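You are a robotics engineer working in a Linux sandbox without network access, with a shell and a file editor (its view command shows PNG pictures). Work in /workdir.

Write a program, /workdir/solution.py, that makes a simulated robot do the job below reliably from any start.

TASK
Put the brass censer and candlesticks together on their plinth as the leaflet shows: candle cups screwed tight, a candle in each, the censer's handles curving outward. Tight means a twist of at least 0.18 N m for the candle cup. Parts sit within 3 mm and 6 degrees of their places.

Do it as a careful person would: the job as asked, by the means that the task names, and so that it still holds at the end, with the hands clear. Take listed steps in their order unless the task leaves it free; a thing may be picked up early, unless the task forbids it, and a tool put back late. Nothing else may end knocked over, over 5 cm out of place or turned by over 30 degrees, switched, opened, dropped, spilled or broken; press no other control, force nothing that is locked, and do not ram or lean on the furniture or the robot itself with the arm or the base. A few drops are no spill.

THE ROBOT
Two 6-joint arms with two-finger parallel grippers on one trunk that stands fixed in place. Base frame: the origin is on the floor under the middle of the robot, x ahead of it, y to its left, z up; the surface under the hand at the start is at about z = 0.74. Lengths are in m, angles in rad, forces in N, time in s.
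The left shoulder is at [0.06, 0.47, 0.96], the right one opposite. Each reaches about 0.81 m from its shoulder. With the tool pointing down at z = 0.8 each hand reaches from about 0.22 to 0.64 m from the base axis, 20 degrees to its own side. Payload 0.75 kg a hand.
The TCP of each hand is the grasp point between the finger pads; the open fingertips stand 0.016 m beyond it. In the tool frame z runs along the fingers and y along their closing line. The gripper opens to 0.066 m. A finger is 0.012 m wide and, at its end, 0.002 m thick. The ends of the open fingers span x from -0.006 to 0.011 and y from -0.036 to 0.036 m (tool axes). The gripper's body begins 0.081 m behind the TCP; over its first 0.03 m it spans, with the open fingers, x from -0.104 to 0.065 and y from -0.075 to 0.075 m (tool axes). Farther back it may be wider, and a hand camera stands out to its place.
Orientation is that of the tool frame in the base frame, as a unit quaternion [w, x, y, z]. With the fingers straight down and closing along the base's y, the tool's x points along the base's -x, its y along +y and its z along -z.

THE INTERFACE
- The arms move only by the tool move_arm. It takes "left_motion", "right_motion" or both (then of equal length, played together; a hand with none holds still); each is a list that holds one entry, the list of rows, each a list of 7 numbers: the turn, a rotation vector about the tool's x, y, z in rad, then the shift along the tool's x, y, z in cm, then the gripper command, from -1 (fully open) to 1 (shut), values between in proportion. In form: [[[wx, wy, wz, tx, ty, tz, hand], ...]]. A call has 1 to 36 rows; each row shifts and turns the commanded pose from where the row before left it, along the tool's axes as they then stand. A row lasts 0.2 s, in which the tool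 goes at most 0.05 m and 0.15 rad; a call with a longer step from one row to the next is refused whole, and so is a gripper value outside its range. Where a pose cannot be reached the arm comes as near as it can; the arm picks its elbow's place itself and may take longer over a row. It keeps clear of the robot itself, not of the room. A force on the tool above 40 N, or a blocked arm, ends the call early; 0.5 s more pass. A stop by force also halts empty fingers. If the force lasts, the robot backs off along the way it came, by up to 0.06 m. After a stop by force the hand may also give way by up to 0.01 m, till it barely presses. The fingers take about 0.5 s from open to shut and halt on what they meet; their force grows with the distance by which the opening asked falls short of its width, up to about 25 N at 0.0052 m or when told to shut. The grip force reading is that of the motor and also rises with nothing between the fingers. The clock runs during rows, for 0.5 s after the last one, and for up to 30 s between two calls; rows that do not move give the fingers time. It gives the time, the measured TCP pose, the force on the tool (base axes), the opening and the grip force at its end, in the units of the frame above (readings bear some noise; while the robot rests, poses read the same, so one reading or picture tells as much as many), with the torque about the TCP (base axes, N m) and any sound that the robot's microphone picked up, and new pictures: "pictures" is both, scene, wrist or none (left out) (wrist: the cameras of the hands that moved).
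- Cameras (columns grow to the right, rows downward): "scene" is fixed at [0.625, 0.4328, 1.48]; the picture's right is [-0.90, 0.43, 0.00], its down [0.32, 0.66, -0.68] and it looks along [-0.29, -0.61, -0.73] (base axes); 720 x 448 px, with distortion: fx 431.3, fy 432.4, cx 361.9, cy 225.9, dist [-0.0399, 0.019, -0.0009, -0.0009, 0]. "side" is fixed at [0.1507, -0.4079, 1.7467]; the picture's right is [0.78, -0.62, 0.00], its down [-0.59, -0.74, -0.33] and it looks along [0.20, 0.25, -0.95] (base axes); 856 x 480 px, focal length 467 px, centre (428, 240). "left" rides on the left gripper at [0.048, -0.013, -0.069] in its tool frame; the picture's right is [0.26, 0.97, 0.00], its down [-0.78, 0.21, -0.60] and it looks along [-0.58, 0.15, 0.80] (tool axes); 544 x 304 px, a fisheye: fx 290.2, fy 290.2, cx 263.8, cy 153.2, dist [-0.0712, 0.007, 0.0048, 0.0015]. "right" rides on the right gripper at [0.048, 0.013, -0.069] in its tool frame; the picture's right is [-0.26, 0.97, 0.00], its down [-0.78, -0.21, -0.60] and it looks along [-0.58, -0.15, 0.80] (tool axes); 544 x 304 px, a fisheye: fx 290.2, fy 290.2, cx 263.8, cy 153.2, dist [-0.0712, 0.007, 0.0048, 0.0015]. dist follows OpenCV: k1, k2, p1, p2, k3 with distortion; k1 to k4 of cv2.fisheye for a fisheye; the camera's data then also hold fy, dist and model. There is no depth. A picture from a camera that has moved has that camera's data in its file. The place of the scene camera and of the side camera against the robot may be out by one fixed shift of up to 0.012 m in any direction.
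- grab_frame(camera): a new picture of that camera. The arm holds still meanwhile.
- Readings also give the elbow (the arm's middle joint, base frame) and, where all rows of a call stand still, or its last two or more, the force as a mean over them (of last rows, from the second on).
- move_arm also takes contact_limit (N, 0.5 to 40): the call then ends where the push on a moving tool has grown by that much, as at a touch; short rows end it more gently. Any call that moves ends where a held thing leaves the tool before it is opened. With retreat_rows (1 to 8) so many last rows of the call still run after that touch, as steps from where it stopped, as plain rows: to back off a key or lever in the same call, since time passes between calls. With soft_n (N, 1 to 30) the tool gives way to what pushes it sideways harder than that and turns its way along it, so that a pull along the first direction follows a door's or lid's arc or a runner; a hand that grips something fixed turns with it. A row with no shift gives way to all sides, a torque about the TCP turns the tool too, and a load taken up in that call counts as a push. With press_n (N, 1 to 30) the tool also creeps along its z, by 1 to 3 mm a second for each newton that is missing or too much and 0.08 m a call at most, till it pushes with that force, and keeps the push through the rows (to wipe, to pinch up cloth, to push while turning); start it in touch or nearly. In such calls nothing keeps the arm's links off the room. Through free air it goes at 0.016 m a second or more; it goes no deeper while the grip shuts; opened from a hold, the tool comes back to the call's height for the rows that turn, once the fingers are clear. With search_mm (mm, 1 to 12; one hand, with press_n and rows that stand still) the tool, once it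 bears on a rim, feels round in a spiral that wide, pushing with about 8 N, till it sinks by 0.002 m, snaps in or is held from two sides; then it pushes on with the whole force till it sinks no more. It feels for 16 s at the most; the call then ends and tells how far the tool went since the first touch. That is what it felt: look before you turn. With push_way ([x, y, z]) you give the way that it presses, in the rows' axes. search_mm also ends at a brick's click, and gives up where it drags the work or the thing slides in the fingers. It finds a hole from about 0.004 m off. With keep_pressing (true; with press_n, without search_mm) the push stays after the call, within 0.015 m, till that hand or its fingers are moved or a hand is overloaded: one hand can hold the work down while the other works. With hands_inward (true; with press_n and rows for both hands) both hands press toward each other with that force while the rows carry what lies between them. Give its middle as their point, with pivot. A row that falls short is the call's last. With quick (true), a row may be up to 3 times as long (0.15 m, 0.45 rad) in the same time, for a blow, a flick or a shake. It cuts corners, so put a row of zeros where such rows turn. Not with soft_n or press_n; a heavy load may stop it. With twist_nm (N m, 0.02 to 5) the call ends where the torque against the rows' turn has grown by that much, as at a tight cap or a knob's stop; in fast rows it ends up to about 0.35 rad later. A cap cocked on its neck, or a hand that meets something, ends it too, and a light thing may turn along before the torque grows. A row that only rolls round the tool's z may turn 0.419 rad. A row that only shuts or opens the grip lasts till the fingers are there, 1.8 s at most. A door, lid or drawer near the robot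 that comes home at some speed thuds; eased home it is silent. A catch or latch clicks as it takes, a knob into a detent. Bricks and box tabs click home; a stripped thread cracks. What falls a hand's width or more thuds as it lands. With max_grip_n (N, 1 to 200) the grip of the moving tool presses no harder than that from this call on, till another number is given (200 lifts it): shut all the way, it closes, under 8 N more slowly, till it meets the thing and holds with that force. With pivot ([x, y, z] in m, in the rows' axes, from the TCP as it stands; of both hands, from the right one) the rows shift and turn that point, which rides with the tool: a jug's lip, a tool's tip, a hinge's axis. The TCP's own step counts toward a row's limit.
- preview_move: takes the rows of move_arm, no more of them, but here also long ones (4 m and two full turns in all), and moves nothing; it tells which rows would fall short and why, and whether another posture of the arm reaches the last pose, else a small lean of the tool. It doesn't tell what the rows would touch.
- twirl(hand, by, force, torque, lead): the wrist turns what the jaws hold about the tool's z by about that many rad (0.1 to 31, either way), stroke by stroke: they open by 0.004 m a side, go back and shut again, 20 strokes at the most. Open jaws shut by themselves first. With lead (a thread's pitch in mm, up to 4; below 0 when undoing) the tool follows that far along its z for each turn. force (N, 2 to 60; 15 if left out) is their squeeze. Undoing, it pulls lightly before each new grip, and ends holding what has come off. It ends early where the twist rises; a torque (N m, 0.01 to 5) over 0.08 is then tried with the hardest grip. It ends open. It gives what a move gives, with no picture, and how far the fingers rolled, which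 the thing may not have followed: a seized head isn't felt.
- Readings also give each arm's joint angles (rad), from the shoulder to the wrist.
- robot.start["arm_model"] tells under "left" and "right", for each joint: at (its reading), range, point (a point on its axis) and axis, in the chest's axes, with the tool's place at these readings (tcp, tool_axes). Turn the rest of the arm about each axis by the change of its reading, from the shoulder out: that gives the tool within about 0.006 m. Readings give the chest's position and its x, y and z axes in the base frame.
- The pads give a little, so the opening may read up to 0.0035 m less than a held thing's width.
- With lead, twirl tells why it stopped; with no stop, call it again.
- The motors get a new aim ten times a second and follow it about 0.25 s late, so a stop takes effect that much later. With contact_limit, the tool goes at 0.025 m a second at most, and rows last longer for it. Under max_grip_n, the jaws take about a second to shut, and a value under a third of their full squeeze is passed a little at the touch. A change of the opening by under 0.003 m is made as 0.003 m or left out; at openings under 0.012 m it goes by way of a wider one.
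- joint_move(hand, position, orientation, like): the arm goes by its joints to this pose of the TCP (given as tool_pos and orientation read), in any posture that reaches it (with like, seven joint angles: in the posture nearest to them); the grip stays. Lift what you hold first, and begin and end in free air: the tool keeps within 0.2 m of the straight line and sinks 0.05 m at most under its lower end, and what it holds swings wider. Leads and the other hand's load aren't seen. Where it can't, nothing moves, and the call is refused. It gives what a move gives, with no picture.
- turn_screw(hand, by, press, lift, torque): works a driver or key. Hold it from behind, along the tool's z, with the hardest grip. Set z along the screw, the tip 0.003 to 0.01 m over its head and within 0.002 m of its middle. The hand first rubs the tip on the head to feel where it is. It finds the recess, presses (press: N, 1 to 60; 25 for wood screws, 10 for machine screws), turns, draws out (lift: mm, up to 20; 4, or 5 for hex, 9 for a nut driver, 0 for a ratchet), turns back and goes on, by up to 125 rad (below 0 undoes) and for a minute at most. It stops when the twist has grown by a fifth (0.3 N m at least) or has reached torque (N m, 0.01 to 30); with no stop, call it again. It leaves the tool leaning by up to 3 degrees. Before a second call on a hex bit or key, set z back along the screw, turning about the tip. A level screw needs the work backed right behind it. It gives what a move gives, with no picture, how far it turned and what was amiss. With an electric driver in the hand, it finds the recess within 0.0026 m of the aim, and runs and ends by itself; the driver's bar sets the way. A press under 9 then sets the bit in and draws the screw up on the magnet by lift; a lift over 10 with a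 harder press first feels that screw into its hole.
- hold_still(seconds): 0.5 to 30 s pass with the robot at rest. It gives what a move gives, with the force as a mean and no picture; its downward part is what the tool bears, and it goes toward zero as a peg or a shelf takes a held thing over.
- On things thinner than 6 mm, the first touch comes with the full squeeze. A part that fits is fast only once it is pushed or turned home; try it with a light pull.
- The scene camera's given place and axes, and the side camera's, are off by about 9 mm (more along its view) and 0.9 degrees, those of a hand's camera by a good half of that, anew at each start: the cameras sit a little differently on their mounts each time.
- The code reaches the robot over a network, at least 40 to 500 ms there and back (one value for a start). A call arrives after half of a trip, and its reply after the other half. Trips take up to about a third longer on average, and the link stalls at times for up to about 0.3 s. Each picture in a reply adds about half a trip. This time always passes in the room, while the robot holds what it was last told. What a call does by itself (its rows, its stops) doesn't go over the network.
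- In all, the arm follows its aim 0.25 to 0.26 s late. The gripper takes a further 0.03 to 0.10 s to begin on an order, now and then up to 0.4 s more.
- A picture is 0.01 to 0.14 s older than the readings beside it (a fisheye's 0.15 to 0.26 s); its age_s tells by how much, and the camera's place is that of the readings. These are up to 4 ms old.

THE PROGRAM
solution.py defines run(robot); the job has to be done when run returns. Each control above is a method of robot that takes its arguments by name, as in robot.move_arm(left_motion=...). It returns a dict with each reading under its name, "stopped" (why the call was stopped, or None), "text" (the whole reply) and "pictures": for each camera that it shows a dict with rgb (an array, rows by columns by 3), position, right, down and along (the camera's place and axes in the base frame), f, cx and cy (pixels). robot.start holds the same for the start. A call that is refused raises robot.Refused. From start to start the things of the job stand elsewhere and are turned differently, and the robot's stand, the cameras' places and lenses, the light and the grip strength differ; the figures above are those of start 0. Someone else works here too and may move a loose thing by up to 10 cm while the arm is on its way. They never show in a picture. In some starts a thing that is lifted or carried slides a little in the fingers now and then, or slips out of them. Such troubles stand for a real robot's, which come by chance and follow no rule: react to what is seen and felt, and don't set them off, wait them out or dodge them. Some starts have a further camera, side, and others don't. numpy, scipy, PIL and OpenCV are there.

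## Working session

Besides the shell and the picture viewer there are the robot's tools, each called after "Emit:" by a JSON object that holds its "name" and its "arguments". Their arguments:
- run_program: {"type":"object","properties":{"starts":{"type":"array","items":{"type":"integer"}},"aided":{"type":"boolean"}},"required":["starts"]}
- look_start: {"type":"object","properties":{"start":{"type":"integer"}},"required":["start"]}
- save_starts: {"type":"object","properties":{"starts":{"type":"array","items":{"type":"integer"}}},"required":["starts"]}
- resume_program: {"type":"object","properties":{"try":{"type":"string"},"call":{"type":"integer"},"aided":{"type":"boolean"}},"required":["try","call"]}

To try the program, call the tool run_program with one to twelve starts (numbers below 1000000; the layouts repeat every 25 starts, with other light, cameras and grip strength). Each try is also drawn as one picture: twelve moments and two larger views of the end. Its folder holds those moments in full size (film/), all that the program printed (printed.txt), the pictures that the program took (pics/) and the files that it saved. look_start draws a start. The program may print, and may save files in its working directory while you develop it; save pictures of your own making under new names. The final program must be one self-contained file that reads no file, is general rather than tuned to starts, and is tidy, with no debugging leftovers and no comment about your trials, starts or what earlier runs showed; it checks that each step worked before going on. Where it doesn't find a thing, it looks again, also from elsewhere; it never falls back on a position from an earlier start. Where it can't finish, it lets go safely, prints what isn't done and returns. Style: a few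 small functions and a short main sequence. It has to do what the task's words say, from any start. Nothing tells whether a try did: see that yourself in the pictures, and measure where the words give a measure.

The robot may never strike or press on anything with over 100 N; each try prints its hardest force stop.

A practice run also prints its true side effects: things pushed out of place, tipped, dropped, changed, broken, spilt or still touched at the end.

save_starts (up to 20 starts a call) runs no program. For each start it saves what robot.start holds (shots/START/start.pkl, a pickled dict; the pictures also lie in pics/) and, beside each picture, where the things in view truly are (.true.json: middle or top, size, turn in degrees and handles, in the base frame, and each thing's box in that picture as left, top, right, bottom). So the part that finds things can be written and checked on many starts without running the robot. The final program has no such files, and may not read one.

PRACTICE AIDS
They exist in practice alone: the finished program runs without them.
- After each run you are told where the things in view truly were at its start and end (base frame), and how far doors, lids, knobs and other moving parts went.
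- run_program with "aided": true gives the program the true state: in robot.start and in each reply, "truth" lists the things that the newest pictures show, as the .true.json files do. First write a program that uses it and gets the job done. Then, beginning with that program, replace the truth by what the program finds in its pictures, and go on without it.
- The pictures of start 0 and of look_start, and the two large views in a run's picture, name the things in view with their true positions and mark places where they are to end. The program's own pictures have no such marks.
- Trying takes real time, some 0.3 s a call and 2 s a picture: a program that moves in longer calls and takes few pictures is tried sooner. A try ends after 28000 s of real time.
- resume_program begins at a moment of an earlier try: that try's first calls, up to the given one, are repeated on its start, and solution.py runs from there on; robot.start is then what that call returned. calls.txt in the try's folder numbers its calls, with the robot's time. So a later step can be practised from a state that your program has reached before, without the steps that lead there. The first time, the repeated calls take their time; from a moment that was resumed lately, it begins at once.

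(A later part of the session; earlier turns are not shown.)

```bash
cd /workdir; cat src/a_geom.py src/b_shape.py src/c_parts.py
```

```text
"""Puts the brass altar set together on its plinth, in the leaflet's order.

The hand cameras do the measuring: the edges of known shapes are fitted to each picture, and one
filter keeps the parts' places together with the errors of the arms' readings.
"""
from dataclasses import dataclass

import cv2
import numpy as np
from scipy.linalg import block_diag
from scipy.spatial import ConvexHull, KDTree
from scipy.spatial.transform import Rotation

MM = 0.001
DEG = np.pi / 180
UP = np.array([0.0, 0.0, 1.0])


# ---------------------------------------------------------------- poses

def frame(place=(0, 0, 0), turn=(0, 0, 0)):
    """A pose from a place and a rotation vector or matrix."""
    pose = np.eye(4)
    pose[:3, :3] = turn if np.ndim(turn) == 2 else cv2.Rodrigues(np.array(turn, float))[0]
    pose[:3, 3] = place
    return pose


def inverse(pose):
    return frame(-pose[:3, :3].T @ pose[:3, 3], pose[:3, :3].T)


def apply(pose, points):
    return np.asarray(points) @ pose[:3, :3].T + pose[:3, 3]


def rotvec(matrix):
    return Rotation.from_matrix(matrix).as_rotvec()


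def nudged(pose, step):
    """The pose shifted and turned about its own origin, both in the outer axes."""
    return frame(pose[:3, 3] + step[:3], frame(turn=step[3:])[:3, :3] @ pose[:3, :3])


def raised(pose, height):
    return frame(UP * height) @ pose


def gap(goal, pose):
    """The step that nudges pose into goal."""
    return np.r_[goal[:3, 3] - pose[:3, 3], rotvec(goal[:3, :3] @ pose[:3, :3].T)]


def heading(pose):
    return np.arctan2(pose[1, 0], pose[0, 0])


def lean(pose):
    return np.arccos(np.clip(pose[2, 2], -1, 1))


def wrap(angle, period=2 * np.pi):
    return (angle + period / 2) % period - period / 2


def length(vectors):
    return np.linalg.norm(vectors, axis=-1)


def unit(vectors):
    return vectors / np.maximum(length(vectors), 1e-12)[..., None]


# ---------------------------------------------------------------- shapes

class Solid:
    """A counter-clockwise outline (mm), spun about z or, given a depth range, drawn out along y."""
    CELL = 0.25 * MM

    def __init__(self, outline, depth=None, hollow=False):
        self.corners = np.array(outline, float) * MM
        self.depth = None if depth is None else np.array(depth, float) * MM
        self.hollow = hollow
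        self.sides = np.roll(self.corners, -1, 0) - self.corners
        self.normals = unit(self.sides)[:, ::-1] * [1, -1]
        self.origin = self.corners.min(0) - 2 * MM
        self.raster = None

    def holds(self, points, margin):
        """Which points lie inside by more than the margin."""
        if self.raster is None:
            cells = (self.corners - self.origin) / self.CELL
            image = np.zeros(np.int32(cells.max(0) + 9)[::-1], np.uint8)
            cv2.fillPoly(image, [np.int32(np.round(cells * 16))], 1, shift=4)
            if self.depth is None and self.corners[:, 0].min() == 0:
                image[:, :9] = image[:, 9:10]
            inner, outer = (cv2.distanceTransform(m, cv2.DIST_L2, 3) for m in (image, 1 - image))
            self.raster = np.where(image, inner - 1, -outer) * self.CELL
        x, y, z = np.moveaxis(points, -1, 0)
        across = np.hypot(x, y) if self.depth is None else x
        rows, cols = (np.clip((v - o) / self.CELL + 0.5, 0, n - 1).astype(int)
                      for v, o, n in zip((z, across), self.origin[::-1], self.raster.shape))
        inside = self.raster[rows, cols] > margin
        if self.depth is not None:
            inside &= (y > self.depth[0] + margin) & (y < self.depth[1] - margin)
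        return inside

    def edges(self, pitch):
        """Rows of (point, tangent, the two faces' normals) along all edges."""
        def spread(size):
            count = max(1, int(size / pitch + 0.3))
            return (np.arange(count)[:, None] + 0.5) / count

        def lift(pair, y=0.0):
            return np.array([pair[0], y, pair[1]])

        rows, along_y = [], np.array([0.0, 1.0, 0.0])
        for i, corner in enumerate(self.corners):
            before, after = self.normals[i - 1], self.normals[i]
            if self.depth is not None:
                near, far = self.depth
                rows.append((lift(corner, near) + spread(far - near) * along_y * (far - near),
                             along_y, lift(before), lift(after)))
                for y, sign in ((near, -1), (far, 1)):
                    rows.append((lift(corner, y) + spread(length(self.sides[i])) * lift(self.sides[i]),
                                 unit(lift(self.sides[i])), sign * along_y, lift(after)))
            elif corner[0] > 0:
                angle = 2 * np.pi * spread(max(2 * np.pi * corner[0], 12 * pitch))
                out = np.hstack([np.cos(angle), np.sin(angle), 0 * angle])
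                rows.append((out * corner[0] + UP * corner[1], np.cross(UP, out),
                             out * before[0] + UP * before[1], out * after[0] + UP * after[1]))
        edges = np.concatenate([np.stack(np.broadcast_arrays(*row), 1) for row in rows])
        edges[:, 2:] *= -1 if self.hollow else 1
        return edges

    def bands(self, pitch):
        """Rows of (radius, height, the normal's radial and upward part) over a spun solid's outside."""
        rows = [np.zeros((0, 4))]
        for corner, side, normal in zip(self.corners, self.sides, self.normals):
            if self.depth is None and normal[0] > 0.05:
                count = max(1, int(length(side) / pitch + 0.3))
                places = corner + (np.arange(count)[:, None] + 0.5) / count * side
                rows.append(np.c_[places, np.tile(normal, (count, 1))])
        return np.concatenate(rows)


def block(x, y, z, hollow=False):
    """A box from its ranges (mm); a single number stands for a range about zero."""
    x, y = ((-v, v) if np.isscalar(v) else v for v in (x, y))
    return Solid([(x[0], z[0]), (x[1], z[0]), (x[1], z[1]), (x[0], z[1])], y, hollow)


class Shape:
    """A union of solids with pockets, which can tell what edges it shows to an eye.

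    A polished face does not show where it is seen at a grazing angle, since it then mirrors what lies behind.
    """

    def __init__(self, *solids, pitch=1.5, polished=True):
        self.solids, self.pitch, self.grazing = solids, pitch * MM, 0.11 * polished
        self.all_edges = np.concatenate([s.edges(self.pitch) for s in solids])
        self.bands = np.concatenate([s.bands(self.pitch) for s in solids])
        self.low, self.high = self.all_edges[:, 0].min(0), self.all_edges[:, 0].max(0)
        self.size, self.middle = length(self.high - self.low), (self.low + self.high) / 2
        self.dots = np.unique(np.round(self.all_edges[:, 0] / (4 * MM)), axis=0, return_index=True)[1]
        self.dots, self.real = self.all_edges[self.dots, 0], None

    def holds(self, points, margin=0.25 * MM):
        inside = np.zeros(points.shape[:-1], bool)
        for solid in self.solids:
            inside = inside & ~solid.holds(points, -margin) if solid.hollow else inside | solid.holds(points, margin)
        return inside

    def edges(self):
        """The solids' edges without those that lie flat on, or inside, the whole."""
        if self.real is None:
            point, _, first, second = np.moveaxis(self.all_edges, 1, 0)
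            ring = np.linspace(0, 2 * np.pi, 24, endpoint=False)[:, None, None] + 0.13
            around = np.cos(ring) * first + np.sin(ring) * np.cross(self.all_edges[:, 1], first)
            filled = self.holds(point + 1.2 * MM * around, 0).mean(0)
            sharp = (first * second).sum(1) < 0.5
            self.real = (filled > 0) & (filled < 0.9) & ~(sharp & (abs(filled - 0.5) < 0.09))
        return self.all_edges[self.real]

    def outline(self, eye):
        """Points, tangents, outward directions, and which of them are contours and which are creases."""
        point, tangent, first, second = np.moveaxis(self.edges(), 1, 0)
        facing = [(n * unit(eye - point)).sum(1) > self.grazing for n in (first, second)]
        contour = facing[0] != facing[1]
        crease = facing[0] & facing[1] & ((first * second).sum(1) < (0.7 if len(self.bands) else 0.98))
        parts = [(point, tangent, first + second, contour, crease)]
        radius, height, outward, upward = self.bands.T
        cosine = (radius - upward * (eye[2] - height) / outward) / max(np.hypot(*eye[:2]), 1e-6)
        for sign in (-1, 1):
            angle = np.arctan2(eye[1], eye[0]) + sign * np.arccos(np.clip(cosine, -1, 1))
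            out = np.c_[np.cos(angle), np.sin(angle), 0 * angle]
            parts.append((out * radius[:, None] + np.outer(height, UP), np.outer(outward, UP) - out * upward[:, None],
                          out * outward[:, None] + np.outer(upward, UP), abs(cosine) < 1, np.zeros(len(out), bool)))
        return [np.concatenate(column) for column in zip(*parts)]

    def hides(self, eye, points, margin=0.25 * MM):
        """Which points this shape hides from the eye; all in the shape's own frame."""
        rays = eye - points
        with np.errstate(divide='ignore', invalid='ignore'):
            ends = (np.array([self.low, self.high])[:, None] - points) / rays
        enter, leave = np.maximum(ends.min(0).max(1), 0), np.minimum(ends.max(0).min(1), 1)
        hit = enter < leave
        if hit.any():
            steps = enter[hit, None] + (leave - enter)[hit, None] * np.linspace(0.1, 1, 40) ** 1.6
            hit[hit] = self.holds(points[hit, None] + steps[..., None] * rays[hit, None], margin).any(1)
        return hit


# ---------------------------------------------------------------- the parts (mm, z up from the underside)

def spun(*profile, bore=0):
    """A turned solid from its (radius, height) profile, going up the outside."""
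    return Solid([(bore, profile[0][1]), *profile, (bore, profile[-1][1])])


@dataclass(eq=False)
class Kind:
    name: str
    shape: Shape
    period: float = 0       # the least turn that leaves it the same; 0 for a round thing
    matter: str = 'brass'
    grip: tuple = (0, 0)    # the x and z at which the fingers take it
    width: float = 0        # its width there
    flats: dict = None      # the bearings (degrees) at which the hand can take it, and how badly it then sees it
    bearer: object = None   # the kind on which it goes
    seat: tuple = (0, 0)    # its x and z there
    entry: float = 0        # how far above its seat it first meets its bearer
    thread: float = 0       # how far it is screwed down from its seat

    @property
    def pinch(self):
        return np.array([self.grip[0], 0, self.grip[1]]) * MM


PLINTH = Kind('plinth', Shape(
    block(155.4, 52, (4.8, 26)), block((-156.3, -119.2), 55.9, (0, 10)), block((119.2, 156.3), 55.9, (0, 10)),
    block(29.8, 22.6, (20, 26), hollow=True),
    block((-137.8, -86.9), 25.6, (20, 26), hollow=True), block((86.9, 137.8), 25.6, (20, 26), hollow=True),
    pitch=4, polished=False), np.pi, 'rosewood')
PEDESTAL = Kind('pedestal', Shape(
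    block(28.9, 21.9, (0, 13.2)), spun((18.5, 13.2), (19.7, 17.1), (12.7, 22), (12.9, 27.2), (17.5, 33.7)),
    block(7.7, 4.6, (33.7, 46.3)), pitch=2), np.pi,
    grip=(0, 43), width=15, flats={90: 0, 270: 0}, bearer=PLINTH, seat=(0, 20), entry=6)
BOWL = Kind('bowl', Shape(
    spun((16.4, 0), (17.9, 3.3), (29.6, 15.6), (30, 23.2), (30, 32.6), (24.8, 41.8), (27.2, 50), (21.5, 50),
         (19.3, 18.3)),
    block((-47, -25), 8.9, (18.1, 35.6)), block((25, 47), 8.9, (18.1, 35.6)),
    block((-43.6, -34.9), 5.2, (20.5, 35.6), hollow=True), block((34.9, 43.6), 5.2, (20.5, 35.6), hollow=True),
    pitch=2), np.pi, grip=(0, 49), width=54, bearer=PEDESTAL, seat=(0, 34), entry=12)
HANDLE = Kind('handle', Shape(block(4.2, 4.8, (0, 13.7)), Solid(
    [(-4, 13.7), (4, 13.7), (4, 27.7), (8.6, 39.3), (18.2, 47.2), (20.1, 54.3), (15.4, 57.7), (3.6, 49.9),
     (-3.1, 33.7)], (-5.7, 5.7))), 2 * np.pi,
    grip=(3.5, 40), width=11.5, flats={0: 0, 180: 3}, bearer=BOWL, seat=(39.2, 20.5), entry=15)
LID = Kind('lid', Shape(
    spun((18.4, 0), (18.1, 6), (26.1, 6), (26.4, 15.3), (21.9, 22.4), (9.3, 28.2), (9.3, 30.6), (2.4, 30.6),
         (2.4, 42.2)), pitch=2), grip=(0, 39.5), width=4.6, bearer=BOWL, seat=(0, 44), entry=6)
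FINIAL = Kind('finial', Shape(
    spun((8.7, 0), (8.5, 2.3), (7.4, 6.7), (8.5, 8.3), (11.2, 14.4), (7.5, 23.1), (0.3, 32.2))),
    grip=(0, 15), width=21, bearer=LID, seat=(0, 31), entry=11)
FOOT = Kind('candlestick foot', Shape(
    block(24.8, 24.8, (0, 14.2)), spun((21.3, 14.2), (21.7, 17.6), (16.6, 20.8), (17.1, 25.9), (3, 25.9), (3, 103.9)),
    pitch=2), np.pi / 2, grip=(0, 85), width=6, bearer=PLINTH, seat=(112.3, 20), entry=6)
STEM = Kind('stem', Shape(
    spun((8, 0), (11.4, 2.4), (8.7, 5.3), (13.8, 14.3), (13.8, 19.4), (13.2, 24.7), (5.6, 43.3), (8.4, 47.3),
         (10.9, 51.1), (8, 53), (9.5, 55.9), bore=3.7)),
    grip=(0, 19), width=27.8, bearer=FOOT, seat=(0, 27), entry=77)
PAN = Kind('drip pan', Shape(
    spun((10, 0), (28.7, 2.4), (29.1, 12), (27, 12), (25, 6.5), (13.3, 6.4), (11.1, 9.9), bore=3.7),
    pitch=2.5), grip=(0, 11), width=57, bearer=FOOT, seat=(0, 83), entry=21)
CUP = Kind('candle cup', Shape(
    spun((8, 0), (10.5, 2), (8.2, 4.6), (12.1, 10.2), (13.1, 25.1), (14.3, 28.6), (9.2, 28.6), (8.3, 14.9))),
    grip=(0, 18), width=25.5, bearer=FOOT, seat=(0, 98), entry=6.5, thread=4.6)
CANDLE = Kind('candle', Shape(spun((7.9, 0), (7.9, 52.4), (1.3, 60.2)), pitch=2, polished=False), matter='wax',
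              grip=(0, 42), width=16, bearer=CUP, seat=(0, 14.9), entry=14)
HANDLE_RACK = Kind('handle rack', Shape(block(14, 50.2, (0, 17.6)), pitch=3, polished=False), np.pi, 'wood')
CANDLE_RACK = Kind('candle rack', Shape(block(15.1, 50.1, (0, 14.2)), pitch=3, polished=False), np.pi, 'wood')

TABLE, TRAY = 0.740, 0.744
CENSER_PARTS = (PEDESTAL, BOWL, LID, FINIAL, HANDLE_RACK)
CANDLESTICK_PARTS = (FOOT, STEM, PAN, CUP, CANDLE_RACK)
ORDER = (PEDESTAL, BOWL, HANDLE, LID, FINIAL, FOOT, STEM, PAN, CUP, CANDLE)
PAIRS = (HANDLE, FOOT, STEM, PAN, CUP, CANDLE)
RACKED = {HANDLE_RACK: HANDLE, CANDLE_RACK: CANDLE}
```

```bash
cd /workdir; cat src/d_view.py src/e_fit.py
```

```text
# ---------------------------------------------------------------- pictures

def ramp(value, zero, one):
    return np.clip((value - zero) / (one - zero), 0, 1)


def matter_maps(colour):
    """For each material, how much each pixel looks like it."""
    red, green, blue = np.moveaxis(colour + 4, -1, 0)
    warm, yellow = np.log(red / green), np.log(green / blue)
    brass = np.maximum(ramp(yellow, 0.55, 0.75), ramp(green, 238, 252))
    wood = ramp(yellow, 0.12, 0.25) * ramp(warm, 0.55, 0.4)
    table = np.percentile(green[wood > 0.9], 70) if (wood > 0.9).any() else 1
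    return dict(brass=cv2.morphologyEx(brass, cv2.MORPH_CLOSE, np.ones((3, 3))),
                wax=ramp(warm, 0.85, 1.15) * ramp(yellow, 0.7, 0.5),
                wood=wood * ramp(yellow, 0.75, 0.6),
                rosewood=np.maximum(1 - wood, ramp(green / np.float32(table), 0.6, 0.4)),
                cloth=ramp(warm, 0.2, 0.35) * ramp(yellow, 0.28, 0.2))


class View:
    """A picture with its lens, its colour gradients and the camera's pose as far as it is known."""

    def __init__(self, picture, pose):
        self.lens, self.pose = picture, pose
        self.colour = cv2.GaussianBlur(picture['rgb'].astype(np.float32), (0, 0), 0.7)
        self.slopes = [cv2.Scharr(self.colour, -1, *order, scale=1 / 32) for order in ((1, 0), (0, 1))]
        self.matter = matter_maps(self.colour)
        self.size = np.array(self.colour.shape[1::-1])

    @property
    def eye(self):
        return self.pose[:3, 3]

    def project(self, points):
        """The pixels at which points show."""
        lens = self.lens
        points = (points - self.eye) @ self.pose[:3, :3]
        off_axis = np.maximum(length(points[..., :2]), 1e-9)
        angle = np.arctan2(off_axis, points[..., 2])
        bent = angle * np.polyval([*lens['dist'][::-1], 1], np.minimum(angle, 1.3) ** 2)
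        return points[..., :2] * (bent / off_axis)[..., None] * [lens['f'], lens['fy']] + [lens['cx'], lens['cy']]

    def sample(self, image, pixels):
        pixels = pixels.astype(np.float32)
        return cv2.remap(image, pixels, None, cv2.INTER_LINEAR, borderMode=cv2.BORDER_REPLICATE)

    def shows(self, points):
        pixels = self.project(points)
        return ((pixels > 4) & (pixels < self.size - 5)).all(-1)

    def contrast(self, pixels, normals):
        """How strongly the colour changes along the normals."""
        across, down = (self.sample(slope, pixels) for slope in self.slopes)
        return length(across * normals[..., :1] + down * normals[..., 1:])

    def steps(self, pixels, normals, reach):
        """Edges on the normal through each pixel: offsets, and strengths from 0 to 1."""
        offsets = np.arange(-reach - 1, reach + 1.01, 0.5)
        line = pixels[:, None] + offsets[:, None] * normals[:, None]
        aside = normals[:, None, ::-1] * [1, -1]
        profile = sum(self.contrast(line + shift * aside, normals[:, None]) for shift in (-1.2, 0, 1.2)) / 3
        before, middle, after = profile[:, :-2], profile[:, 1:-1], profile[:, 2:]
        peak = (middle > before) & (middle >= after)
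        shift = 0.25 * (before - after) / np.minimum(before - 2 * middle + after, -1e-6)
        strength = np.maximum(middle - 2.5, 0)
        strength = peak * strength / (strength + 8)
        best = np.argsort(-strength, 1)[:, :6]
        return [np.take_along_axis(a, best, 1) for a in (offsets[1:-1] + np.clip(shift, -0.5, 0.5), strength)]


# ---------------------------------------------------------------- fitting a shape to a picture

def spread_of(shift, turn):
    """A pose's covariance from its deviations in mm and degrees, one for all three axes or one each."""
    return np.diag(np.r_[np.full(3, MM) * shift, np.full(3, DEG) * turn] ** 2)


def lever(points):
    """How points, given from a centre, move with a nudge about that centre."""
    turning = np.swapaxes(np.cross(np.eye(3), points[..., None, :]), -1, -2)
    return np.concatenate([np.broadcast_to(np.eye(3), turning.shape), turning], -1)


def hidden(eye, points, things):
    """Which points the things hide from the eye."""
    result = np.zeros(len(points), bool)
    for thing in things:
        if not result.all():
            result[~result] = thing.hides(eye, points[~result])
    return result


class Trace:
    """The edges that a thing should show in a view, and how their pixels move when it is nudged."""

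    def __init__(self, view, kind, pose, others, most=240):
        self.view, self.kind, shape = view, kind, kind.shape
        eye = apply(inverse(pose), view.eye)
        point, tangent, outward, contour, crease = shape.outline(eye)
        keep = np.flatnonzero((contour | crease) & view.shows(apply(pose, point)))
        stride = 1 + len(keep) // (2 * most)
        keep = keep[::stride]
        keep = keep[~shape.hides(eye, point[keep])]
        keep = keep[~hidden(view.eye, apply(pose, point[keep]), others)]
        beyond = point[keep] + 1.5 * MM * unit(outward[keep])
        beyond += 0.1 * unit(beyond - eye)
        alike = [other for other in others if other.kind and other.kind.matter == kind.matter]
        self.rim = contour[keep] & ~shape.hides(eye, beyond) & ~hidden(view.eye, apply(pose, beyond), alike)
        self.weight = np.where(contour[keep], 1, 0.5)
        points = apply(pose, point[keep])
        self.pixels = view.project(points)
        slopes = np.stack([view.project(points + 1e-5 * axis) - self.pixels for axis in np.eye(3)], -1) / 1e-5
        along, out = (np.einsum('nij,nj->ni', slopes, v[keep] @ pose[:3, :3].T) for v in (tangent, outward))
        self.normals = unit(along)[:, ::-1] * [1, -1]
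        self.normals *= np.where((self.normals * out).sum(1) < 0, -1, 1)[:, None]
        self.motion = slopes @ lever(points - pose[:3, 3])
        self.across = np.einsum('ni,nij->nj', self.normals, self.motion)
        self.extent = (length(along) * shape.pitch * stride)[self.rim].sum()

    def border(self, pixels, normals, margin):
        """How much the thing's material lies inside the pixels and not outside."""
        inside, outside = (self.view.sample(self.view.matter[self.kind.matter], pixels + side * margin * normals)
                           for side in (-1, 1))
        return inside * (1 - outside)

    def rate(self, nudges, margin):
        """How well the rim lies on the picture after each nudge."""
        some = np.flatnonzero(self.rim)[::1 + self.rim.sum() // 70]
        pixels = self.pixels[some] + np.einsum('nij,kj->kni', self.motion[some], nudges)
        contrast = self.view.contrast(pixels, self.normals[some])
        return (self.border(pixels, self.normals[some], margin) + 0.5 * contrast / (contrast + 10)).mean(1)

    def doubt(self, spread):
        """How far the edges may be off, in pixels."""
        return np.sqrt(((self.across @ spread) * self.across).sum(1).mean())

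    def seek(self, spread, count=700):
        """The best of many nudges within the spread, drawn ever closer round the best so far."""
        values, vectors = np.linalg.eigh(spread)
        root, best, scale = vectors * np.sqrt(np.maximum(values, 0)), np.zeros(6), 1.3
        draws, doubt = np.random.default_rng(0), self.doubt(spread)
        while scale * doubt > 1:
            tries = np.vstack([best, best + scale * draws.normal(size=(count, 6))])
            margin = np.clip(0.5 * scale * doubt, 2, max(2, self.extent / 40))
            best = tries[np.argmax(self.rate(tries @ root.T, margin) - 0.004 * (tries ** 2).sum(1))]
            scale /= 2.2
        return root @ best

    def settle(self, spread, offset, blurs):
        """Draws the edges onto the picture's; offset is how far the pose is already from the expected one.

        Gives the further nudge, what the picture tells about it (matrix and vector) and the share of the
        edges that were met. A seventh unknown takes up a rim that shows a little too wide or too narrow.
        """
        found, strength = self.view.steps(self.pixels, self.normals, max(3, round(2.5 * blurs[0])))
        pixels = self.pixels[:, None] + found[..., None] * self.normals[:, None]
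        border = self.border(pixels, self.normals[:, None], 2)
        strength = strength * np.where(self.rim[:, None], 0.25 + 0.75 * border, 0.6)
        design, nudge = np.c_[self.across, self.rim], np.zeros(7)
        for blur in blurs:
            pull = strength * np.exp(-0.5 * ((found - (design @ nudge)[:, None]) / blur) ** 2)
            met = pull.sum(1) / (pull.sum(1) + 0.1)
            weighted = design.T * met * self.weight / max(1, len(met) / 80) / (0.5 * blur) ** 2
            matrix = weighted @ design + np.diag([0] * 6 + [1 / 0.4 ** 2])
            vector = weighted @ ((pull * found).sum(1) / (pull.sum(1) + 1e-9))
            link = matrix[:6, 6] / matrix[6, 6]
            info, told = matrix[:6, :6] - np.outer(link, matrix[6, :6]), vector[:6] - link * vector[6]
            told = told + info @ offset
            nudge[:6] = spread @ np.linalg.solve(np.eye(6) + info @ spread, told) - offset
            nudge[6] = (vector[6] - matrix[6, :6] @ nudge[:6]) / matrix[6, 6]
        return nudge[:6], info, told, np.average(met, weights=self.weight * (1 + self.rim))


@dataclass
class Fit:
    pose: np.ndarray
    info: np.ndarray
    told: np.ndarray
    met: float          # the share of the edges that were met
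    border: float       # the share of the rim at which the material ends
    extent: float       # the rim's length in pixels
    score: float

    @property
    def good(self):
        return bool(self.met > 0.55 and self.border > 0.2)

    def evidence(self, spread):
        """The picture's log-likelihood if the expected pose has this spread."""
        mixed = np.eye(6) + self.info @ spread
        return (self.told @ spread @ np.linalg.solve(mixed, self.told) - np.linalg.slogdet(mixed)[1]) / 2


def refine(view, kind, expected, spread, others, pose):
    """Settles a thing's edges from a pose on; None where too little of it shows."""
    for blurs in ((2.5, 2.5, 2, 2, 1.5, 1.5), (1.5, 1.2, 1.2, 1, 1, 1)):
        trace = Trace(view, kind, pose, others)
        if trace.rim.sum() < 10:
            return None
        nudge, info, told, met = trace.settle(spread, gap(pose, expected), blurs)
        pose = nudged(pose, nudge)
    border = trace.border((trace.pixels + trace.motion @ nudge)[None], trace.normals, 2.5)[0, trace.rim].mean()
    off = gap(pose, expected)
    return Fit(pose, info, told, met, border, trace.extent,
               met + 0.3 * border - 0.002 * off @ np.linalg.solve(spread, off))


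def fit(view, kind, expected, spread, others):
    """Fits a thing near its expected pose; None where too little of it would show."""
    trace = Trace(view, kind, expected, others)
    if trace.rim.sum() < 10 or trace.extent < max(40, 10 * trace.doubt(spread)):
        return None
    starts = [expected] + ([nudged(expected, trace.seek(spread))] if trace.doubt(spread) > 1.5 else [])
    fits = [found for start in starts if (found := refine(view, kind, expected, spread, others, start))]
    return max(fits, key=lambda found: found.score, default=None)
```

```bash
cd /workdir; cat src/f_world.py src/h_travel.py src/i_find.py
```

```text
# ---------------------------------------------------------------- what is known of the things' places

def carried(arm_to_point, axes=np.eye(3)):
    """How a point moves and turns with a nudge, given in those axes, of the thing that carries it."""
    return np.vstack([lever(arm_to_point), np.eye(6)[3:]]) @ block_diag(axes, axes)


class Body:
    """A thing with its pose on its parent: another thing, a hand or, with none, the table."""

    def __init__(self, kind):
        self.kind, self.parent, self.local = kind, None, np.eye(4)
        self.seen = None        # in the newest picture: True, False, or None if it was out of sight
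        self.sightings, self.misses = 0, 0
        self.origin = None      # its parent and pose before it was last picked up

    @property
    def pose(self):
        return self.local if self.parent is None else self.parent.pose @ self.local

    @property
    def place(self):
        return self.pose[:3, 3]

    @property
    def root(self):
        return self.parent.root if isinstance(self.parent, Body) else self

    def rests_on(self, other):
        return self.parent is other or isinstance(self.parent, Body) and self.parent.rests_on(other)

    def motion(self, point):
        return carried(point - self.place, np.eye(3) if self.parent is None else self.parent.pose[:3, :3])

    def correct(self, step):
        self.local = nudged(self.local, step)

    @property
    def dots(self):
        return apply(self.pose, self.kind.shape.dots)

    def hides(self, eye, points):
        inward = inverse(self.pose)
        return self.kind.shape.hides(apply(inward, eye), apply(inward, points))


class World:
    """A Kalman filter over the poses of all things and the errors of both arms."""

    def __init__(self):
        self.cov, self.slots, self.bodies = np.zeros((0, 0)), {}, []
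        self.back = 0.5         # the farthest x of any thing
        self.lost = {}          # for each kind, where one was when it went missing

    def reset(self, node, spread):
        """Forgets what was known of a thing or an arm, but for this spread."""
        if node not in self.slots:
            self.slots[node] = slice(len(self.cov), len(self.cov) + len(spread))
            self.cov = block_diag(self.cov, spread)
        self.fade(self.slots[node], 0, spread)

    def fade(self, slot, kept, spread):
        self.cov[slot] *= kept
        self.cov[:, slot] *= kept
        self.cov[slot, slot] += spread

    def loosen(self, body, spread):
        self.fade(self.slots[body], 1, spread)

    def put(self, body, parent, pose, spread):
        """Notes that a body is now on that parent."""
        body.parent, body.local = parent, pose if parent is None else inverse(parent.pose) @ pose
        self.reset(body, spread)
        if body not in self.bodies:
            self.bodies.append(body)
        return body

    def forget(self, body):
        if body.sightings > 1:
            self.lost[body.kind] = body.place
        self.bodies = [b for b in self.bodies if b is not body and not b.rests_on(body)]

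    def of_kind(self, kind):
        return [body for body in self.bodies if body.kind is kind]

    def motion(self, node, point):
        """How a point that rides on the node moves with each of the unknowns."""
        rows = np.zeros((6, len(self.cov)))
        while node is not None:
            rows[:, self.slots[node]] = node.motion(point)
            node = node.parent
        return rows

    def expect(self, arm, view, body):
        """How a body's pose before the camera moves with the unknowns, its spread, and what may hide the body."""
        view.pose = arm.camera
        link = self.motion(body, body.place) - self.motion(arm, body.place)
        ray = body.place - view.eye
        noise = spread_of(0.1 + 0.7 * length(ray), 0.02 / body.kind.shape.size)
        noise[:3, :3] += np.outer(ray, ray) * 0.004 ** 2
        others = [arm.pads() if body.parent is arm else arm.fingers()] + [b for b in self.bodies if b is not body]
        return link, link @ self.cov @ link.T + noise, others

    def allow(self, arm, view, body, shift):
        """Loosens a body by the spread shift if the view shows that it has moved."""
        _, tight, others = self.expect(arm, view, body)
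        wide = tight + body.motion(body.place) @ shift @ body.motion(body.place).T
        found = fit(view, body.kind, body.pose, wide, others)
        if found and found.good and found.evidence(wide) - found.evidence(tight) > 15:
            dbg('MOVED', body.kind.name, gap(found.pose, body.pose) * U, round(found.evidence(wide) - found.evidence(tight)))
            self.loosen(body, shift)

    def measure(self, arm, view, body):
        """Fits one body to the view and learns from it."""
        link, spread, others = self.expect(arm, view, body)
        found = fit(view, body.kind, body.pose, spread, others)
        body.found = found  # dbg
        body.seen = found and found.good
        body.misses = 0 if body.seen else body.misses + (found is not None)
        if body.seen:
            gain = self.cov @ link.T @ np.linalg.inv(np.eye(6) + found.info @ spread)
            step = gain @ found.told
            self.cov = self.cov - gain @ found.info @ link @ self.cov
            self.cov = (self.cov + self.cov.T) / 2
            for node, slot in self.slots.items():
                node.correct(step[slot])
            view.pose = arm.camera
            body.sightings += 1
        return body.seen

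    def study(self, arm, view):
        """Fits all bodies to the view: first what is in the hand, then the large and the well known."""
        def order(body):
            size = body.kind.shape.size / length(body.place - view.eye)
            doubt = np.sqrt(np.trace(self.cov[self.slots[body], self.slots[body]][:3, :3]))
            return body.parent is not arm, -size / (doubt + 3 * MM)

        for body in sorted(self.bodies, key=order):
            body.seen = None
            if length(body.place - view.eye) < 0.4 + body.kind.shape.size / 2:
                self.measure(arm, view, body)


# ---------------------------------------------------------------- keeping clear

def downward(place, bearing, pitch=0.0):
    """A hand pose whose camera looks toward the bearing, with the fingers swung out that way by the pitch."""
    return frame(place, UP * bearing) @ frame(turn=(0, np.pi - pitch, 0))


def hand_boxes(opening):
    """Boxes that hold the fingers, the gripper's body and its camera, as pairs of corners in the hand's frame."""
    fingers = np.array([[(-5, 0, 8), (11, 6, 16)], [(-8, 0, -2), (12, 11, 8)], [(-13, 0, -16), (15, 19, -2)],
                        [(-21, 0, -32), (17, 35, -16)], [(-27, 0, -81), (21, 42, -32)]]) * MM + [0, opening / 2, 0]
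    rest = np.array([[(25, -35, -100), (68, 35, -55)], [(-45, -75, -160), (45, 75, -81)],
                     [(-104, -28, -160), (0, 28, -81)]]) * MM
    return np.concatenate([fingers, np.sort(fingers * [1, -1, 1], axis=1), rest])


class Room:
    """What the hand has to keep clear of: the things, the table, and the leaflet that leans back behind them."""

    def __init__(self, world, skip=None):
        standing = [body for body in world.bodies if body is not skip and not isinstance(body.parent, Arm)]
        self.dots = np.concatenate([np.zeros((0, 3))] + [body.dots for body in standing])
        self.back = world.back = max(world.back, self.dots[:, 0].max(initial=0))

    def clearance(self, pose, boxes):
        """The least distance from these boxes of the hand to anything."""
        near = apply(inverse(pose), self.dots[length(self.dots[:, :2] - pose[:2, 3]) < 0.22])[:, None]
        things = length(np.maximum(np.maximum(boxes[:, 0] - near, near - boxes[:, 1]), 0)).min(initial=1)
        picks = np.indices((2, 2, 2)).reshape(3, -1).T
        x, _, z = apply(pose, boxes[:, picks, range(3)].reshape(-1, 3)).T
        leaflet = (self.back + 0.05 + 0.55 * (z - TABLE) - x).min()
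        return min(things, leaflet, z.min() - TABLE + 8 * MM)


def travel(arm, joints):
    """Goes to a posture: straight up, across above all things, and straight down."""
    room, goal, boxes = Room(arm.world), arm.hand_at(joints)[0], hand_boxes(arm.opening)
    if arm.load:
        dots = apply(arm.load.local, arm.load.kind.shape.dots)
        boxes = np.concatenate([boxes, [[dots.min(0), dots.max(0)]]])
    for height in max(arm.place[2], goal[2, 3]) + np.arange(0, 0.2, 0.015):
        first, last = (arm.solve(raised(pose, height - pose[2, 3]), seed, 0.1)[0]
                       for pose, seed in ((arm.pose, arm.joints), (goal, joints)))
        if min(room.clearance(arm.hand_at(q)[0], boxes) for q in np.linspace(first, last, 16)) > 0.022:
            break
    dbg('travel height %.3f' % height)
    for stop, speed in ((first, 0.7), (last, 1), (joints, 0.7)):
        if abs(stop - arm.joints).max() > 0.02 or stop is joints:
            arm.follow([stop], speed)
        if not arm.anchored and stop is last:
            arm.anchor()


def look_at(arm, x, y, bearing, height=0.23, level=TABLE):
    """Brings the hand to a height over a place, to look at it toward the bearing."""
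    ahead = 0.45 * (height + 0.07) - 0.048
    pose = downward((x - ahead * np.cos(bearing), y - ahead * np.sin(bearing), level + height), bearing)
    travel(arm, arm.solve(pose, stiff=0.1)[0])


# ---------------------------------------------------------------- finding things

def seeds(view, kind, places, others):
    """Poses among the places at which the kind's material fills its shape in the view, the best first."""
    shape, rated = kind.shape, []
    places = places[view.shows(places + shape.middle) & (length(places - view.eye) < 0.38 + shape.size / 3)]
    places = places[~hidden(view.eye, places + shape.middle + 0.2 * unit(places + shape.middle - view.eye), others)]
    for angle in np.arange(0, kind.period or 0.1, 25 * DEG) if len(places) else ():
        spokes = apply(frame(turn=UP * angle), shape.dots[::1 + len(shape.dots) // 30] - shape.middle)
        inside, around = (view.sample(view.matter[kind.matter], view.project(
            places[:, None] + shape.middle + reach * spokes)).mean(1) for reach in (0.6, 1.6))
        rated += [(rate, frame(place, UP * angle)) for rate, place in zip(inside - 0.4 * around, places) if rate > 0.35]
    return [pose for _, pose in sorted(rated, key=lambda pair: -pair[0])[:120]]


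def guesses(view, kind, area, others):
    """A few rough poses within the area (x range, y range) at which the kind's rim lies on the view's edges."""
    spacing = max(0.014, kind.shape.size / 5)
    level = TABLE if kind is PLINTH else TRAY
    places = np.stack(np.meshgrid(*(np.arange(*ends, spacing) for ends in area), [level]), -1).reshape(-1, 3)
    spread = spread_of(np.array([1, 1, 0]) * spacing / MM / 2.5, (0, 0, 10 * bool(kind.period)))
    rated, best = [], []
    for pose in seeds(view, kind, places, others):
        trace = Trace(view, kind, pose, others, most=60)
        if trace.rim.sum() >= 12:
            nudge = trace.seek(spread, 150)
            rated.append((trace.rate(nudge[None], 2.5)[0] * min(1, trace.extent / 120), nudged(pose, nudge)))
    for _, pose in sorted(rated, key=lambda pair: -pair[0]):
        if sum(length(pose[:3, 3] - other[:3, 3]) < spacing for other in best) < 1 + bool(kind.period):
            best.append(pose)
    return best[:6]


def merit(view, kind, found):
    """How sure a fit is of a thing that stands free: its edges met, its material, and enough of it in sight."""
    if found is None:
        return 0
    hull = cv2.convexHull(np.float32(view.project(apply(found.pose, kind.shape.dots))))
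    return found.met * found.border * min(1, found.extent / (0.75 * cv2.arcLength(hull, True)))


def matches(arm, view, kinds, area):
    """The merit, kind and pose of each likely thing in the view that is not known yet, the surest first."""
    world, found = arm.world, []
    others = [arm.fingers(), *world.bodies]
    for kind in kinds:
        for pose in guesses(view, kind, area, others):
            link = world.motion(arm, pose[:3, 3])
            spread = link @ world.cov @ link.T + spread_of((3, 3, 1.5), (0.3, 0.3, 4))
            fitted = fit(view, kind, pose, spread, others)
            if (rate := merit(view, kind, fitted)) > 0.58:
                ray = fitted.pose[:3, 3] - view.eye
                place = view.eye + ray * (pose[2, 3] - view.eye[2]) / ray[2]
                found.append((rate, kind, frame(place, UP * heading(fitted.pose))))
            dbg('match', kind.name, pose[:2, 3] * 1000, round(float(rate), 2)) if rate > 0.45 else 0
    return sorted(found, key=lambda match: -match[0])


def covered(view, kind, pose, bodies):
    """Whether a known thing takes up the place of this one in the view."""
    middle = view.project(apply(pose, kind.shape.middle))
    hulls = (cv2.convexHull(np.float32(view.project(body.dots))) for body in bodies if body.kind not in RACKED)
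    return any(cv2.pointPolygonTest(hull, middle.tolist(), False) >= 0 for hull in hulls)


def missing(world, kinds):
    return [kind for kind in kinds if len(world.of_kind(kind)) < 1 + (kind in PAIRS)]


def discover(arm, view, kinds, area):
    """Notes the missing things that show in the view, and drops the loose ones that are not there after all."""
    world = arm.world
    for body in world.bodies:
        laden = body.root.kind is PLINTH and any(b.parent is body.root for b in world.bodies)
        if body.misses >= min(2, body.sightings) and body.seen is False and not laden:
            dbg('forget', body.kind.name)
            world.forget(body)
    for _, kind, pose in matches(arm, view, missing(world, kinds), area):
        if missing(world, [kind]) and not covered(view, kind, pose, world.bodies):
            spread = spread_of((4, 4, 0.3 if kind is PLINTH else 1.5), (0.1, 0.1, 4))
            body = world.put(Body(kind), None, pose, spread)
            if not world.measure(arm, view, body):
                world.forget(body)


def recognise(arm, view, kind, parent, seat):
    """Notes a missing part if it stands at this pose on the parent, and which way round."""
    world, spread = arm.world, spread_of((1, 1, 0.7 + kind.thread / 2), (1.5, 1.5, 3))
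    poses = [parent.pose @ seat @ frame(turn=UP * turn) for turn in (0, np.pi)]
    if missing(world, [kind]) and all(length(b.place - poses[0][:3, 3]) > 0.02 for b in world.of_kind(kind)):
        fits = [fit(view, kind, pose, spread, [arm.fingers(), *world.bodies]) for pose in poses]
        rates = [found.met * found.border if found else 0 for found in fits]
        dbg('recognise', kind.name, np.round(rates, 2))
        if max(rates) > 0.4:
            world.measure(arm, view, world.put(Body(kind), parent, poses[np.argmax(rates)], spread))
```

```bash
cd /workdir; cat src/g_arm.py
```

```text
# ---------------------------------------------------------------- the arms

JOINTS = [0, 1, 3, 4, 5, 6]
WIDEST = 0.066
FINGER_HULLS = [ConvexHull(np.array(corners) * MM).equations for corners in (
    [(9, 0, 16), (-1, 0, 16), (-23, 0, -45), (16, 0, -45), (14, 21, -19), (-14, 21, -19)],
    [(14, 19, -17), (16, 31, -21), (17, 36, -32), (21, 33, -55), (-21, 36, -30), (-26, 0, -55), (16, 0, -55),
     (-26, 55, -60)])]


class Trouble(Exception):
    """A step did not work out."""


def within_hull(eye, points, planes, margin):
    """Which lines from the eye to the points pass through a convex hull."""
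    start, end = (p @ planes[:, :3].T + planes[:, 3] - margin for p in (eye, points))
    crossing = start / np.where(start == end, 1e-12, start - end)
    enter, leave = np.where(start > 0, crossing, 0).max(1), np.where(end > 0, crossing, 1).min(1)
    return (enter < leave) & ~((start > 0) & (end > 0)).any(1)


@dataclass
class Fingers:
    pose: np.ndarray
    width: float
    margin: float
    kind = None

    def hides(self, eye, points):
        inward, result = inverse(self.pose), np.zeros(len(points), bool)
        for side in (-1, 1):
            start, ends = (apply(inward, p) * [1, side, 1] - [0, self.width / 2, 0] for p in (eye, points))
            for planes in FINGER_HULLS:
                result |= within_hull(start, ends, planes, self.margin)
        return result


class Linkage:
    """An arm's geometry, with the errors by which its hand lies elsewhere than it is read.

    The errors: joint offsets, sag, play, the hand's mount, the shoulder's mount, and a rest that holds
    only near the present posture.
    """
    parent = None
    REST = spread_of(1.0, 0.25)
    SPREAD = block_diag(np.diag(np.r_[[0.03] * 6, 0.05, 0.05, 0.3, [0.003] * 6] ** 2),
                        spread_of(1.5, 0.5), spread_of(3, 0.3), REST)

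    def __init__(self, start, side):
        model = start['arm_model'][side]
        chest = frame(start['chest position'], np.array(start['chest axes']).T)
        self.zero = np.array(model['at'])[JOINTS]
        self.axes = unit(np.array(model['axis'])[JOINTS] @ chest[:3, :3].T)
        self.points = apply(chest, np.array(model['point'])[JOINTS])
        self.tool = chest @ frame(model['tcp'], Rotation.from_matrix(np.array(model['tool_axes']).T).as_matrix())
        self.low, self.high = (np.array(model['range'])[JOINTS] + [0.08, -0.08]).T
        self.low[2], self.low[4] = 0.33, 0.3        # short of the stretched elbow and the straight wrist
        self.shoulder = self.points[1]
        self.errors = np.zeros(len(self.SPREAD))
        self.joints, self.slack, self.misread = self.zero, np.zeros(6), np.eye(4)

    def chain(self, joints):
        """The tool's pose by the plain geometry, and the joints' axes and places."""
        pose, axes, points = np.eye(4), [], []
        for axis, point, angle in zip(self.axes, self.points, joints - self.zero):
            axes.append(pose[:3, :3] @ axis)
            points.append(apply(pose, point))
            turn = frame(turn=axis * angle)
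            turn[:3, 3] = point - turn[:3, :3] @ point
            pose = pose @ turn
        return pose @ self.tool, np.array(axes), np.array(points)

    def burdens(self, joints):
        """Numbers in proportion to the arm's weight on the shoulder, the elbow and the wrist."""
        pose, _, points = self.chain(joints)
        outward = unit((points[4] - self.shoulder) * [1, 1, 0])
        elbow, wrist, hand = (np.array([points[2], points[4], apply(pose, -0.1 * UP)]) - self.shoulder) @ outward
        return 0.8 * elbow + 0.4 * wrist + hand, 0.4 * wrist + hand - 1.4 * elbow, wrist - hand

    def bending(self, joints):
        """How the true joint angles depend on the first errors."""
        sag = np.zeros((6, 3))
        sag[[1, 2, 4], [0, 1, 2]] = self.burdens(joints)
        return np.c_[np.eye(6), sag, np.diag(self.slack)]

    def hand_at(self, joints):
        """The hand's true pose at these joint readings, and how it moves with each joint."""
        bend, mount, base, rest = np.split(self.errors, [15, 21, 27])
        pose, axes, points = self.chain(joints + self.bending(joints) @ bend)
        slopes = np.vstack([np.cross(axes, pose[:3, 3] - points).T, axes.T])
        stand = frame(self.shoulder + base[:3], base[3:]) @ frame(-self.shoulder)
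        return nudged(stand @ pose @ self.misread @ frame(mount[:3], mount[3:]), rest), slopes

    def correct(self, step):
        self.errors = self.errors + step
        self.pose, slopes = self.hand_at(self.joints)
        self.effects = np.c_[slopes @ self.bending(self.joints), carried(np.zeros(3), self.pose[:3, :3]),
                             carried(self.pose[:3, 3] - self.shoulder), np.eye(6)]

    def motion(self, point):
        return carried(point - self.pose[:3, 3]) @ self.effects

    def posture_toward(self, goal):
        """An ordinary posture, with the arm and the hand turned the way of the goal."""
        bearings = [np.arctan2(*(place - self.shoulder)[1::-1]) for place in (goal[:3, 3], self.points[4])]
        joints = np.array([self.zero[0] + self.axes[0, 2] * (bearings[0] - bearings[1]), 0.5, 1.2, 0, 1.4, 0])
        pose, axes, _ = self.chain(joints)
        joints[5] = wrap(np.sign(axes[5, 2]) * (heading(goal) - heading(pose)))
        return joints

    def solve(self, goal, joints=None, stiff=0.3):
        """The joints that bring the hand nearest to a pose, and by how much they miss it.

        stiff is the length by which a turn's error counts against a shift's.
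        """
        joints = np.clip(self.posture_toward(goal) if joints is None else joints, self.low, self.high)
        weights = np.repeat([1, stiff], 3)
        for _ in range(25):
            pose, slopes = self.hand_at(joints)
            miss, slopes = gap(goal, pose) * weights, slopes * weights[:, None]
            for _ in range(2):
                step = np.linalg.solve(slopes.T @ slopes + 1e-5 * np.eye(6), slopes.T @ miss)
                stuck = (joints <= self.low) & (step < 0) | (joints >= self.high) & (step > 0)
                slopes = slopes * ~stuck
            joints = np.clip(joints + step / max(1, abs(step).max() / 0.4), self.low, self.high)
            if abs(step).max() < 1e-4:
                break
        return joints, length(miss)


class Arm(Linkage):
    """Moves an arm by its joints, taking up the band in which each of them sticks."""

    def __init__(self, robot, world, side):
        super().__init__(robot.start, side)
        self.robot, self.world, self.side = robot, world, side
        world.reset(self, self.SPREAD)
        self.note(robot.start)
        picture = robot.start['pictures'][side]
        axes = Rotation.from_matrix(np.array([picture[k] for k in ('right', 'down', 'along')]).T).as_matrix()
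        self.mount = inverse(self.read) @ frame(picture['position'], axes)
        self.bias, self.opening, self.tuned = np.zeros(6), WIDEST, False
        self.lose_aim()

    @property
    def camera(self):
        return self.pose @ self.mount

    @property
    def place(self):
        return self.pose[:3, 3]

    @property
    def load(self):
        return next((body for body in self.world.bodies if body.parent is self), None)

    @property
    def twist(self):
        """The torque against a clockwise turn of the hand, the wrist's own friction included."""
        return -self.read[:3, 2] @ self.reply[self.side + '_moment']

    def holds(self, kind):
        return -min(5, kind.width / 2) < self.width / MM - kind.width < 3.5

    def fingers(self, margin=1.2 * MM):
        return Fingers(self.pose, self.width, margin)

    def pads(self):
        """The fingers as they hide what they hold, whose edges show right up to them."""
        return Fingers(self.pose, max(self.width, self.load.kind.width * MM) + 1.2 * MM, 0)

    def play(self, spread):
        """The spread of the load's pose in the hand, from that of its slide and swivel at the pinch."""
        swing = carried(-self.load.local[:3, :3] @ self.load.kind.pinch)
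        return swing @ spread @ swing.T

    def note(self, reply):
        """Takes in the readings of a reply."""
        joints = np.array(reply[self.side + '_joint angles'])[JOINTS]
        kept, end = np.exp(-length(joints - self.joints) / 0.6), self.world.slots[self].stop
        self.world.fade(slice(end - 6, end), kept, (1 - kept ** 2) * self.REST)
        self.errors[-6:] *= kept
        w, *xyz = reply[self.side + '_orientation']
        self.read = frame(reply[self.side + '_tool_pos'], Rotation.from_quat([*xyz, w]).as_matrix())
        self.joints, self.misread = joints, inverse(self.chain(joints)[0]) @ self.read
        self.width, self.reply = reply[self.side + '_gripper_width'], reply
        self.correct(0)
        return reply

    def lose_aim(self):
        """After a stop the robot goes on from about where the hand is."""
        self.aim, self.command, self.slack, self.anchored = self.joints, self.read, np.zeros(6), False

    def anchor(self):
        """Sets the robot's commanded pose to a known one; the hand must be in free air."""
        self.command = self.chain(self.aim)[0]
        *xyz, w = Rotation.from_matrix(self.command[:3, :3]).as_quat()
        self.note(self.robot.joint_move(hand=self.side, position=self.command[:3, 3].tolist(), orientation=[w, *xyz],
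                                        like=np.insert(self.aim, 2, 0).tolist()))
        self.anchored = True

    def send(self, commands, **options):
        """Plays commanded poses; tells whether they ran to their end without meeting the twist asked for."""
        rows = []
        for command in commands:
            whole = gap(command, self.command)
            count = int(max(length(whole[:3]) / 0.047, length(whole[3:]) / 0.14)) + 1
            for _ in range(count):
                shift, turn = whole.reshape(2, 3) / count @ self.command[:3, :3]
                rows.append([*turn, *100 * shift, 1 - 2 * self.opening / WIDEST])
                self.command = nudged(self.command, whole / count)
        for first in range(0, len(rows), 36):
            motion = {self.side + '_motion': [np.array(rows[first:first + 36]).tolist()]}
            stopped = self.note(self.robot.move_arm(**motion, **options))['stopped']
            if stopped:
                self.lose_aim()
            if self.load and not self.holds(self.load.kind):
                dropped = self.load
                self.world.forget(dropped)
                raise Trouble(f'the {dropped.kind.name} has left the fingers')
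            if stopped and 'torque' not in stopped:
                raise Trouble(f'the {self.side} arm was {stopped}')
            if stopped:
                return False
        return True

    def paced(self, path, speed):
        """Points along a path of joint angles, one for each row, easing in and out."""
        poses = [self.chain(joints)[0] for joints in path]
        steps = np.array([gap(b, a) for a, b in zip(poses, poses[1:])])
        rows = np.max([abs(np.diff(path, axis=0))[:, :3].max(1) / 0.07, length(steps[:, :3]) / 0.025,
                       length(steps[:, 3:]) / 0.09], 0) / speed
        rows = np.r_[0, np.cumsum(rows + 1e-9)]
        share = np.linspace(0, 1, int(rows[-1]) + 3)[1:]
        return np.array([np.interp(share ** 2 * (3 - 2 * share) * rows[-1], rows, angles) for angles in path.T]).T

    def lag(self, joints, slack):
        """How far the joints trail their aims under weight and friction, going the ways of slack (-1, 0 or 1)."""
        burden = self.burdens(joints)[0]
        sag, friction = [0, -5 - 27 * burden, -6, 0, -2, 0], [2.7, 8 + 14 * burden, 7, 3, 3.5, 3]
        return (sag + slack * friction) / 1000 + self.bias

    def follow(self, path, speed=1.0, free=True, **options):
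        """Goes along a path of joint angles; after a move in free air it learns from what is left over."""
        aims, reached, start = [], self.joints, self.joints
        for joints in self.paced(np.array([self.joints, *path]), speed):
            moving = abs(joints - reached) > 0.0008
            slack = np.where(moving, np.sign(joints - reached), self.slack)
            if not aims and (slack != self.slack).any():
                aims.append(np.where(slack != self.slack, reached + self.lag(reached, slack), self.aim))
            self.slack, reached = slack, np.where(moving, joints, reached)
            self.aim = np.where(moving, joints + self.lag(joints, slack), self.aim)
            aims.append(self.aim)
        ended = self.send([self.chain(aim)[0] for aim in aims + aims[-1:]], **options)
        if free and self.anchored:
            went = (self.joints - start) * self.slack > 0.008
            self.bias += 0.3 * np.clip(reached - self.joints, -0.01, 0.01) * went
        return ended

    def dip(self, depth):
        """Lowers the hand by the shoulder alone, since every other joint jerks it aside."""
        self.follow([self.joints + np.eye(6)[1] * depth / -self.hand_at(self.joints)[1][2, 1]], 0.2, free=False)

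    def relax(self):
        """Stops pressing."""
        self.slack = np.zeros(6)
        self.aim = self.joints + self.lag(self.joints, self.slack)
        self.send([self.chain(self.aim)[0]])

    def line_to(self, goal):
        """The joint path of a straight line."""
        whole, path = gap(goal, self.pose), [self.joints]
        for share in np.linspace(0, 1, 2 + int(length(whole[:3]) / 0.015 + length(whole[3:]) / 0.2))[1:]:
            path.append(self.solve(nudged(self.pose, share * whole), path[-1])[0])
        return path[1:]

    def glide(self, goal, speed=0.5, **options):
        self.follow(self.line_to(goal), speed, **options)

    def set_opening(self, opening, **options):
        self.opening = np.clip(opening, 0, WIDEST)
        self.send([self.command] * 4, **options)

    def picture(self):
        self.send([self.command], pictures='wrist')
        return self.reply['pictures'][self.side]

    def look(self, watched=None):
        """Takes a picture and learns from it; what is held may have slid, and what is watched may have been moved."""
        view = View(self.picture(), self.camera)
        if self.load:
            self.world.allow(self, view, self.load, self.play(spread_of((2.5, 0.2, 4), (0.3, 5, 0.3))))
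        if watched:
            self.world.allow(self, view, watched.root, spread_of((6, 6, 0.3), (0.1, 0.1, 5)))
        self.world.study(self, view)
        return view


def finger_edges(width):
    """Points on the fingertips' outline in the hand's frame, with the direction in which each finger ends."""
    near, far, inner, outer = np.array([(9.14, 0.14, 16), (-1.14, 0, 16), (-10.2, 2.4, -10), (14.7, 15.5, -15)]) * MM
    rows = []
    for start, end, shares, outward in ((near, far, np.linspace(0.2, 0.8, 8), (0, -1, 0)),
                                        (far, inner, np.linspace(0.1, 1, 16), (0, -1, 0)),
                                        (near, outer, np.linspace(0.1, 0.75, 16), (1, 0, 1))):
        points = start + shares[:, None] * (end - start) + [0, width / 2, 0]
        rows += [np.stack(np.broadcast_arrays(points, unit(end - start), outward), 1) * [1, side, 1]
                 for side in (-1, 1)]
    return np.moveaxis(np.concatenate(rows), 1, 0)


def fit_mount(mount, width, pictures):
    """The camera's true pose on the hand, by the dark fingertips in the brightest of several pictures."""
    view = View(dict(pictures[0], rgb=np.max([picture['rgb'] for picture in pictures], 0)), mount)
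    points, tangents, outward = finger_edges(width)
    pixels = view.project(points)
    normals = unit(view.project(points + 1e-4 * tangents) - pixels)[:, ::-1] * [1, -1]
    normals *= np.sign(((view.project(points + 1e-4 * outward) - pixels) * normals).sum(1))[:, None]

    def rate(shifts):
        moved = view.project(points[::3] - shifts[:, None])
        inside, outside = (view.sample(view.colour, moved + side * normals[::3]).sum(-1) for side in (-2, 2))
        return np.clip(np.log((outside + 10) / (inside + 10)), -0.5, 0.8).mean(1)

    grid = np.stack(np.meshgrid(*[np.arange(-15, 15.1, 1) * MM] * 3), -1).reshape(-1, 3)
    nudge, spread = np.r_[grid[rate(grid).argmax()], 0, 0, 0], spread_of(5, 0.35)
    for blur in (3, 2, 2, 1.5, 1, 1, 1):
        pixels = []
        for change in np.vstack([np.zeros(6), 1e-6 * np.eye(6)]):
            view.pose = nudged(mount, nudge + change)
            pixels.append(view.project(points))
        design = ((np.array(pixels[1:]) - pixels[0]) * normals).sum(-1) / 1e-6
        found, strength = view.steps(pixels[0], normals, 6)
        pull = strength * np.exp(-0.5 * (found / blur) ** 2)
        weighted = design / (pull.sum(1) + 0.1) * 4
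        nudge = nudge + np.linalg.solve(weighted * pull.sum(1) @ design.T + np.linalg.inv(spread),
                                        weighted @ (pull * found).sum(1) - np.linalg.solve(spread, nudge))
    return nudged(mount, nudge), (pull.sum(1) > 0.1).mean()
```

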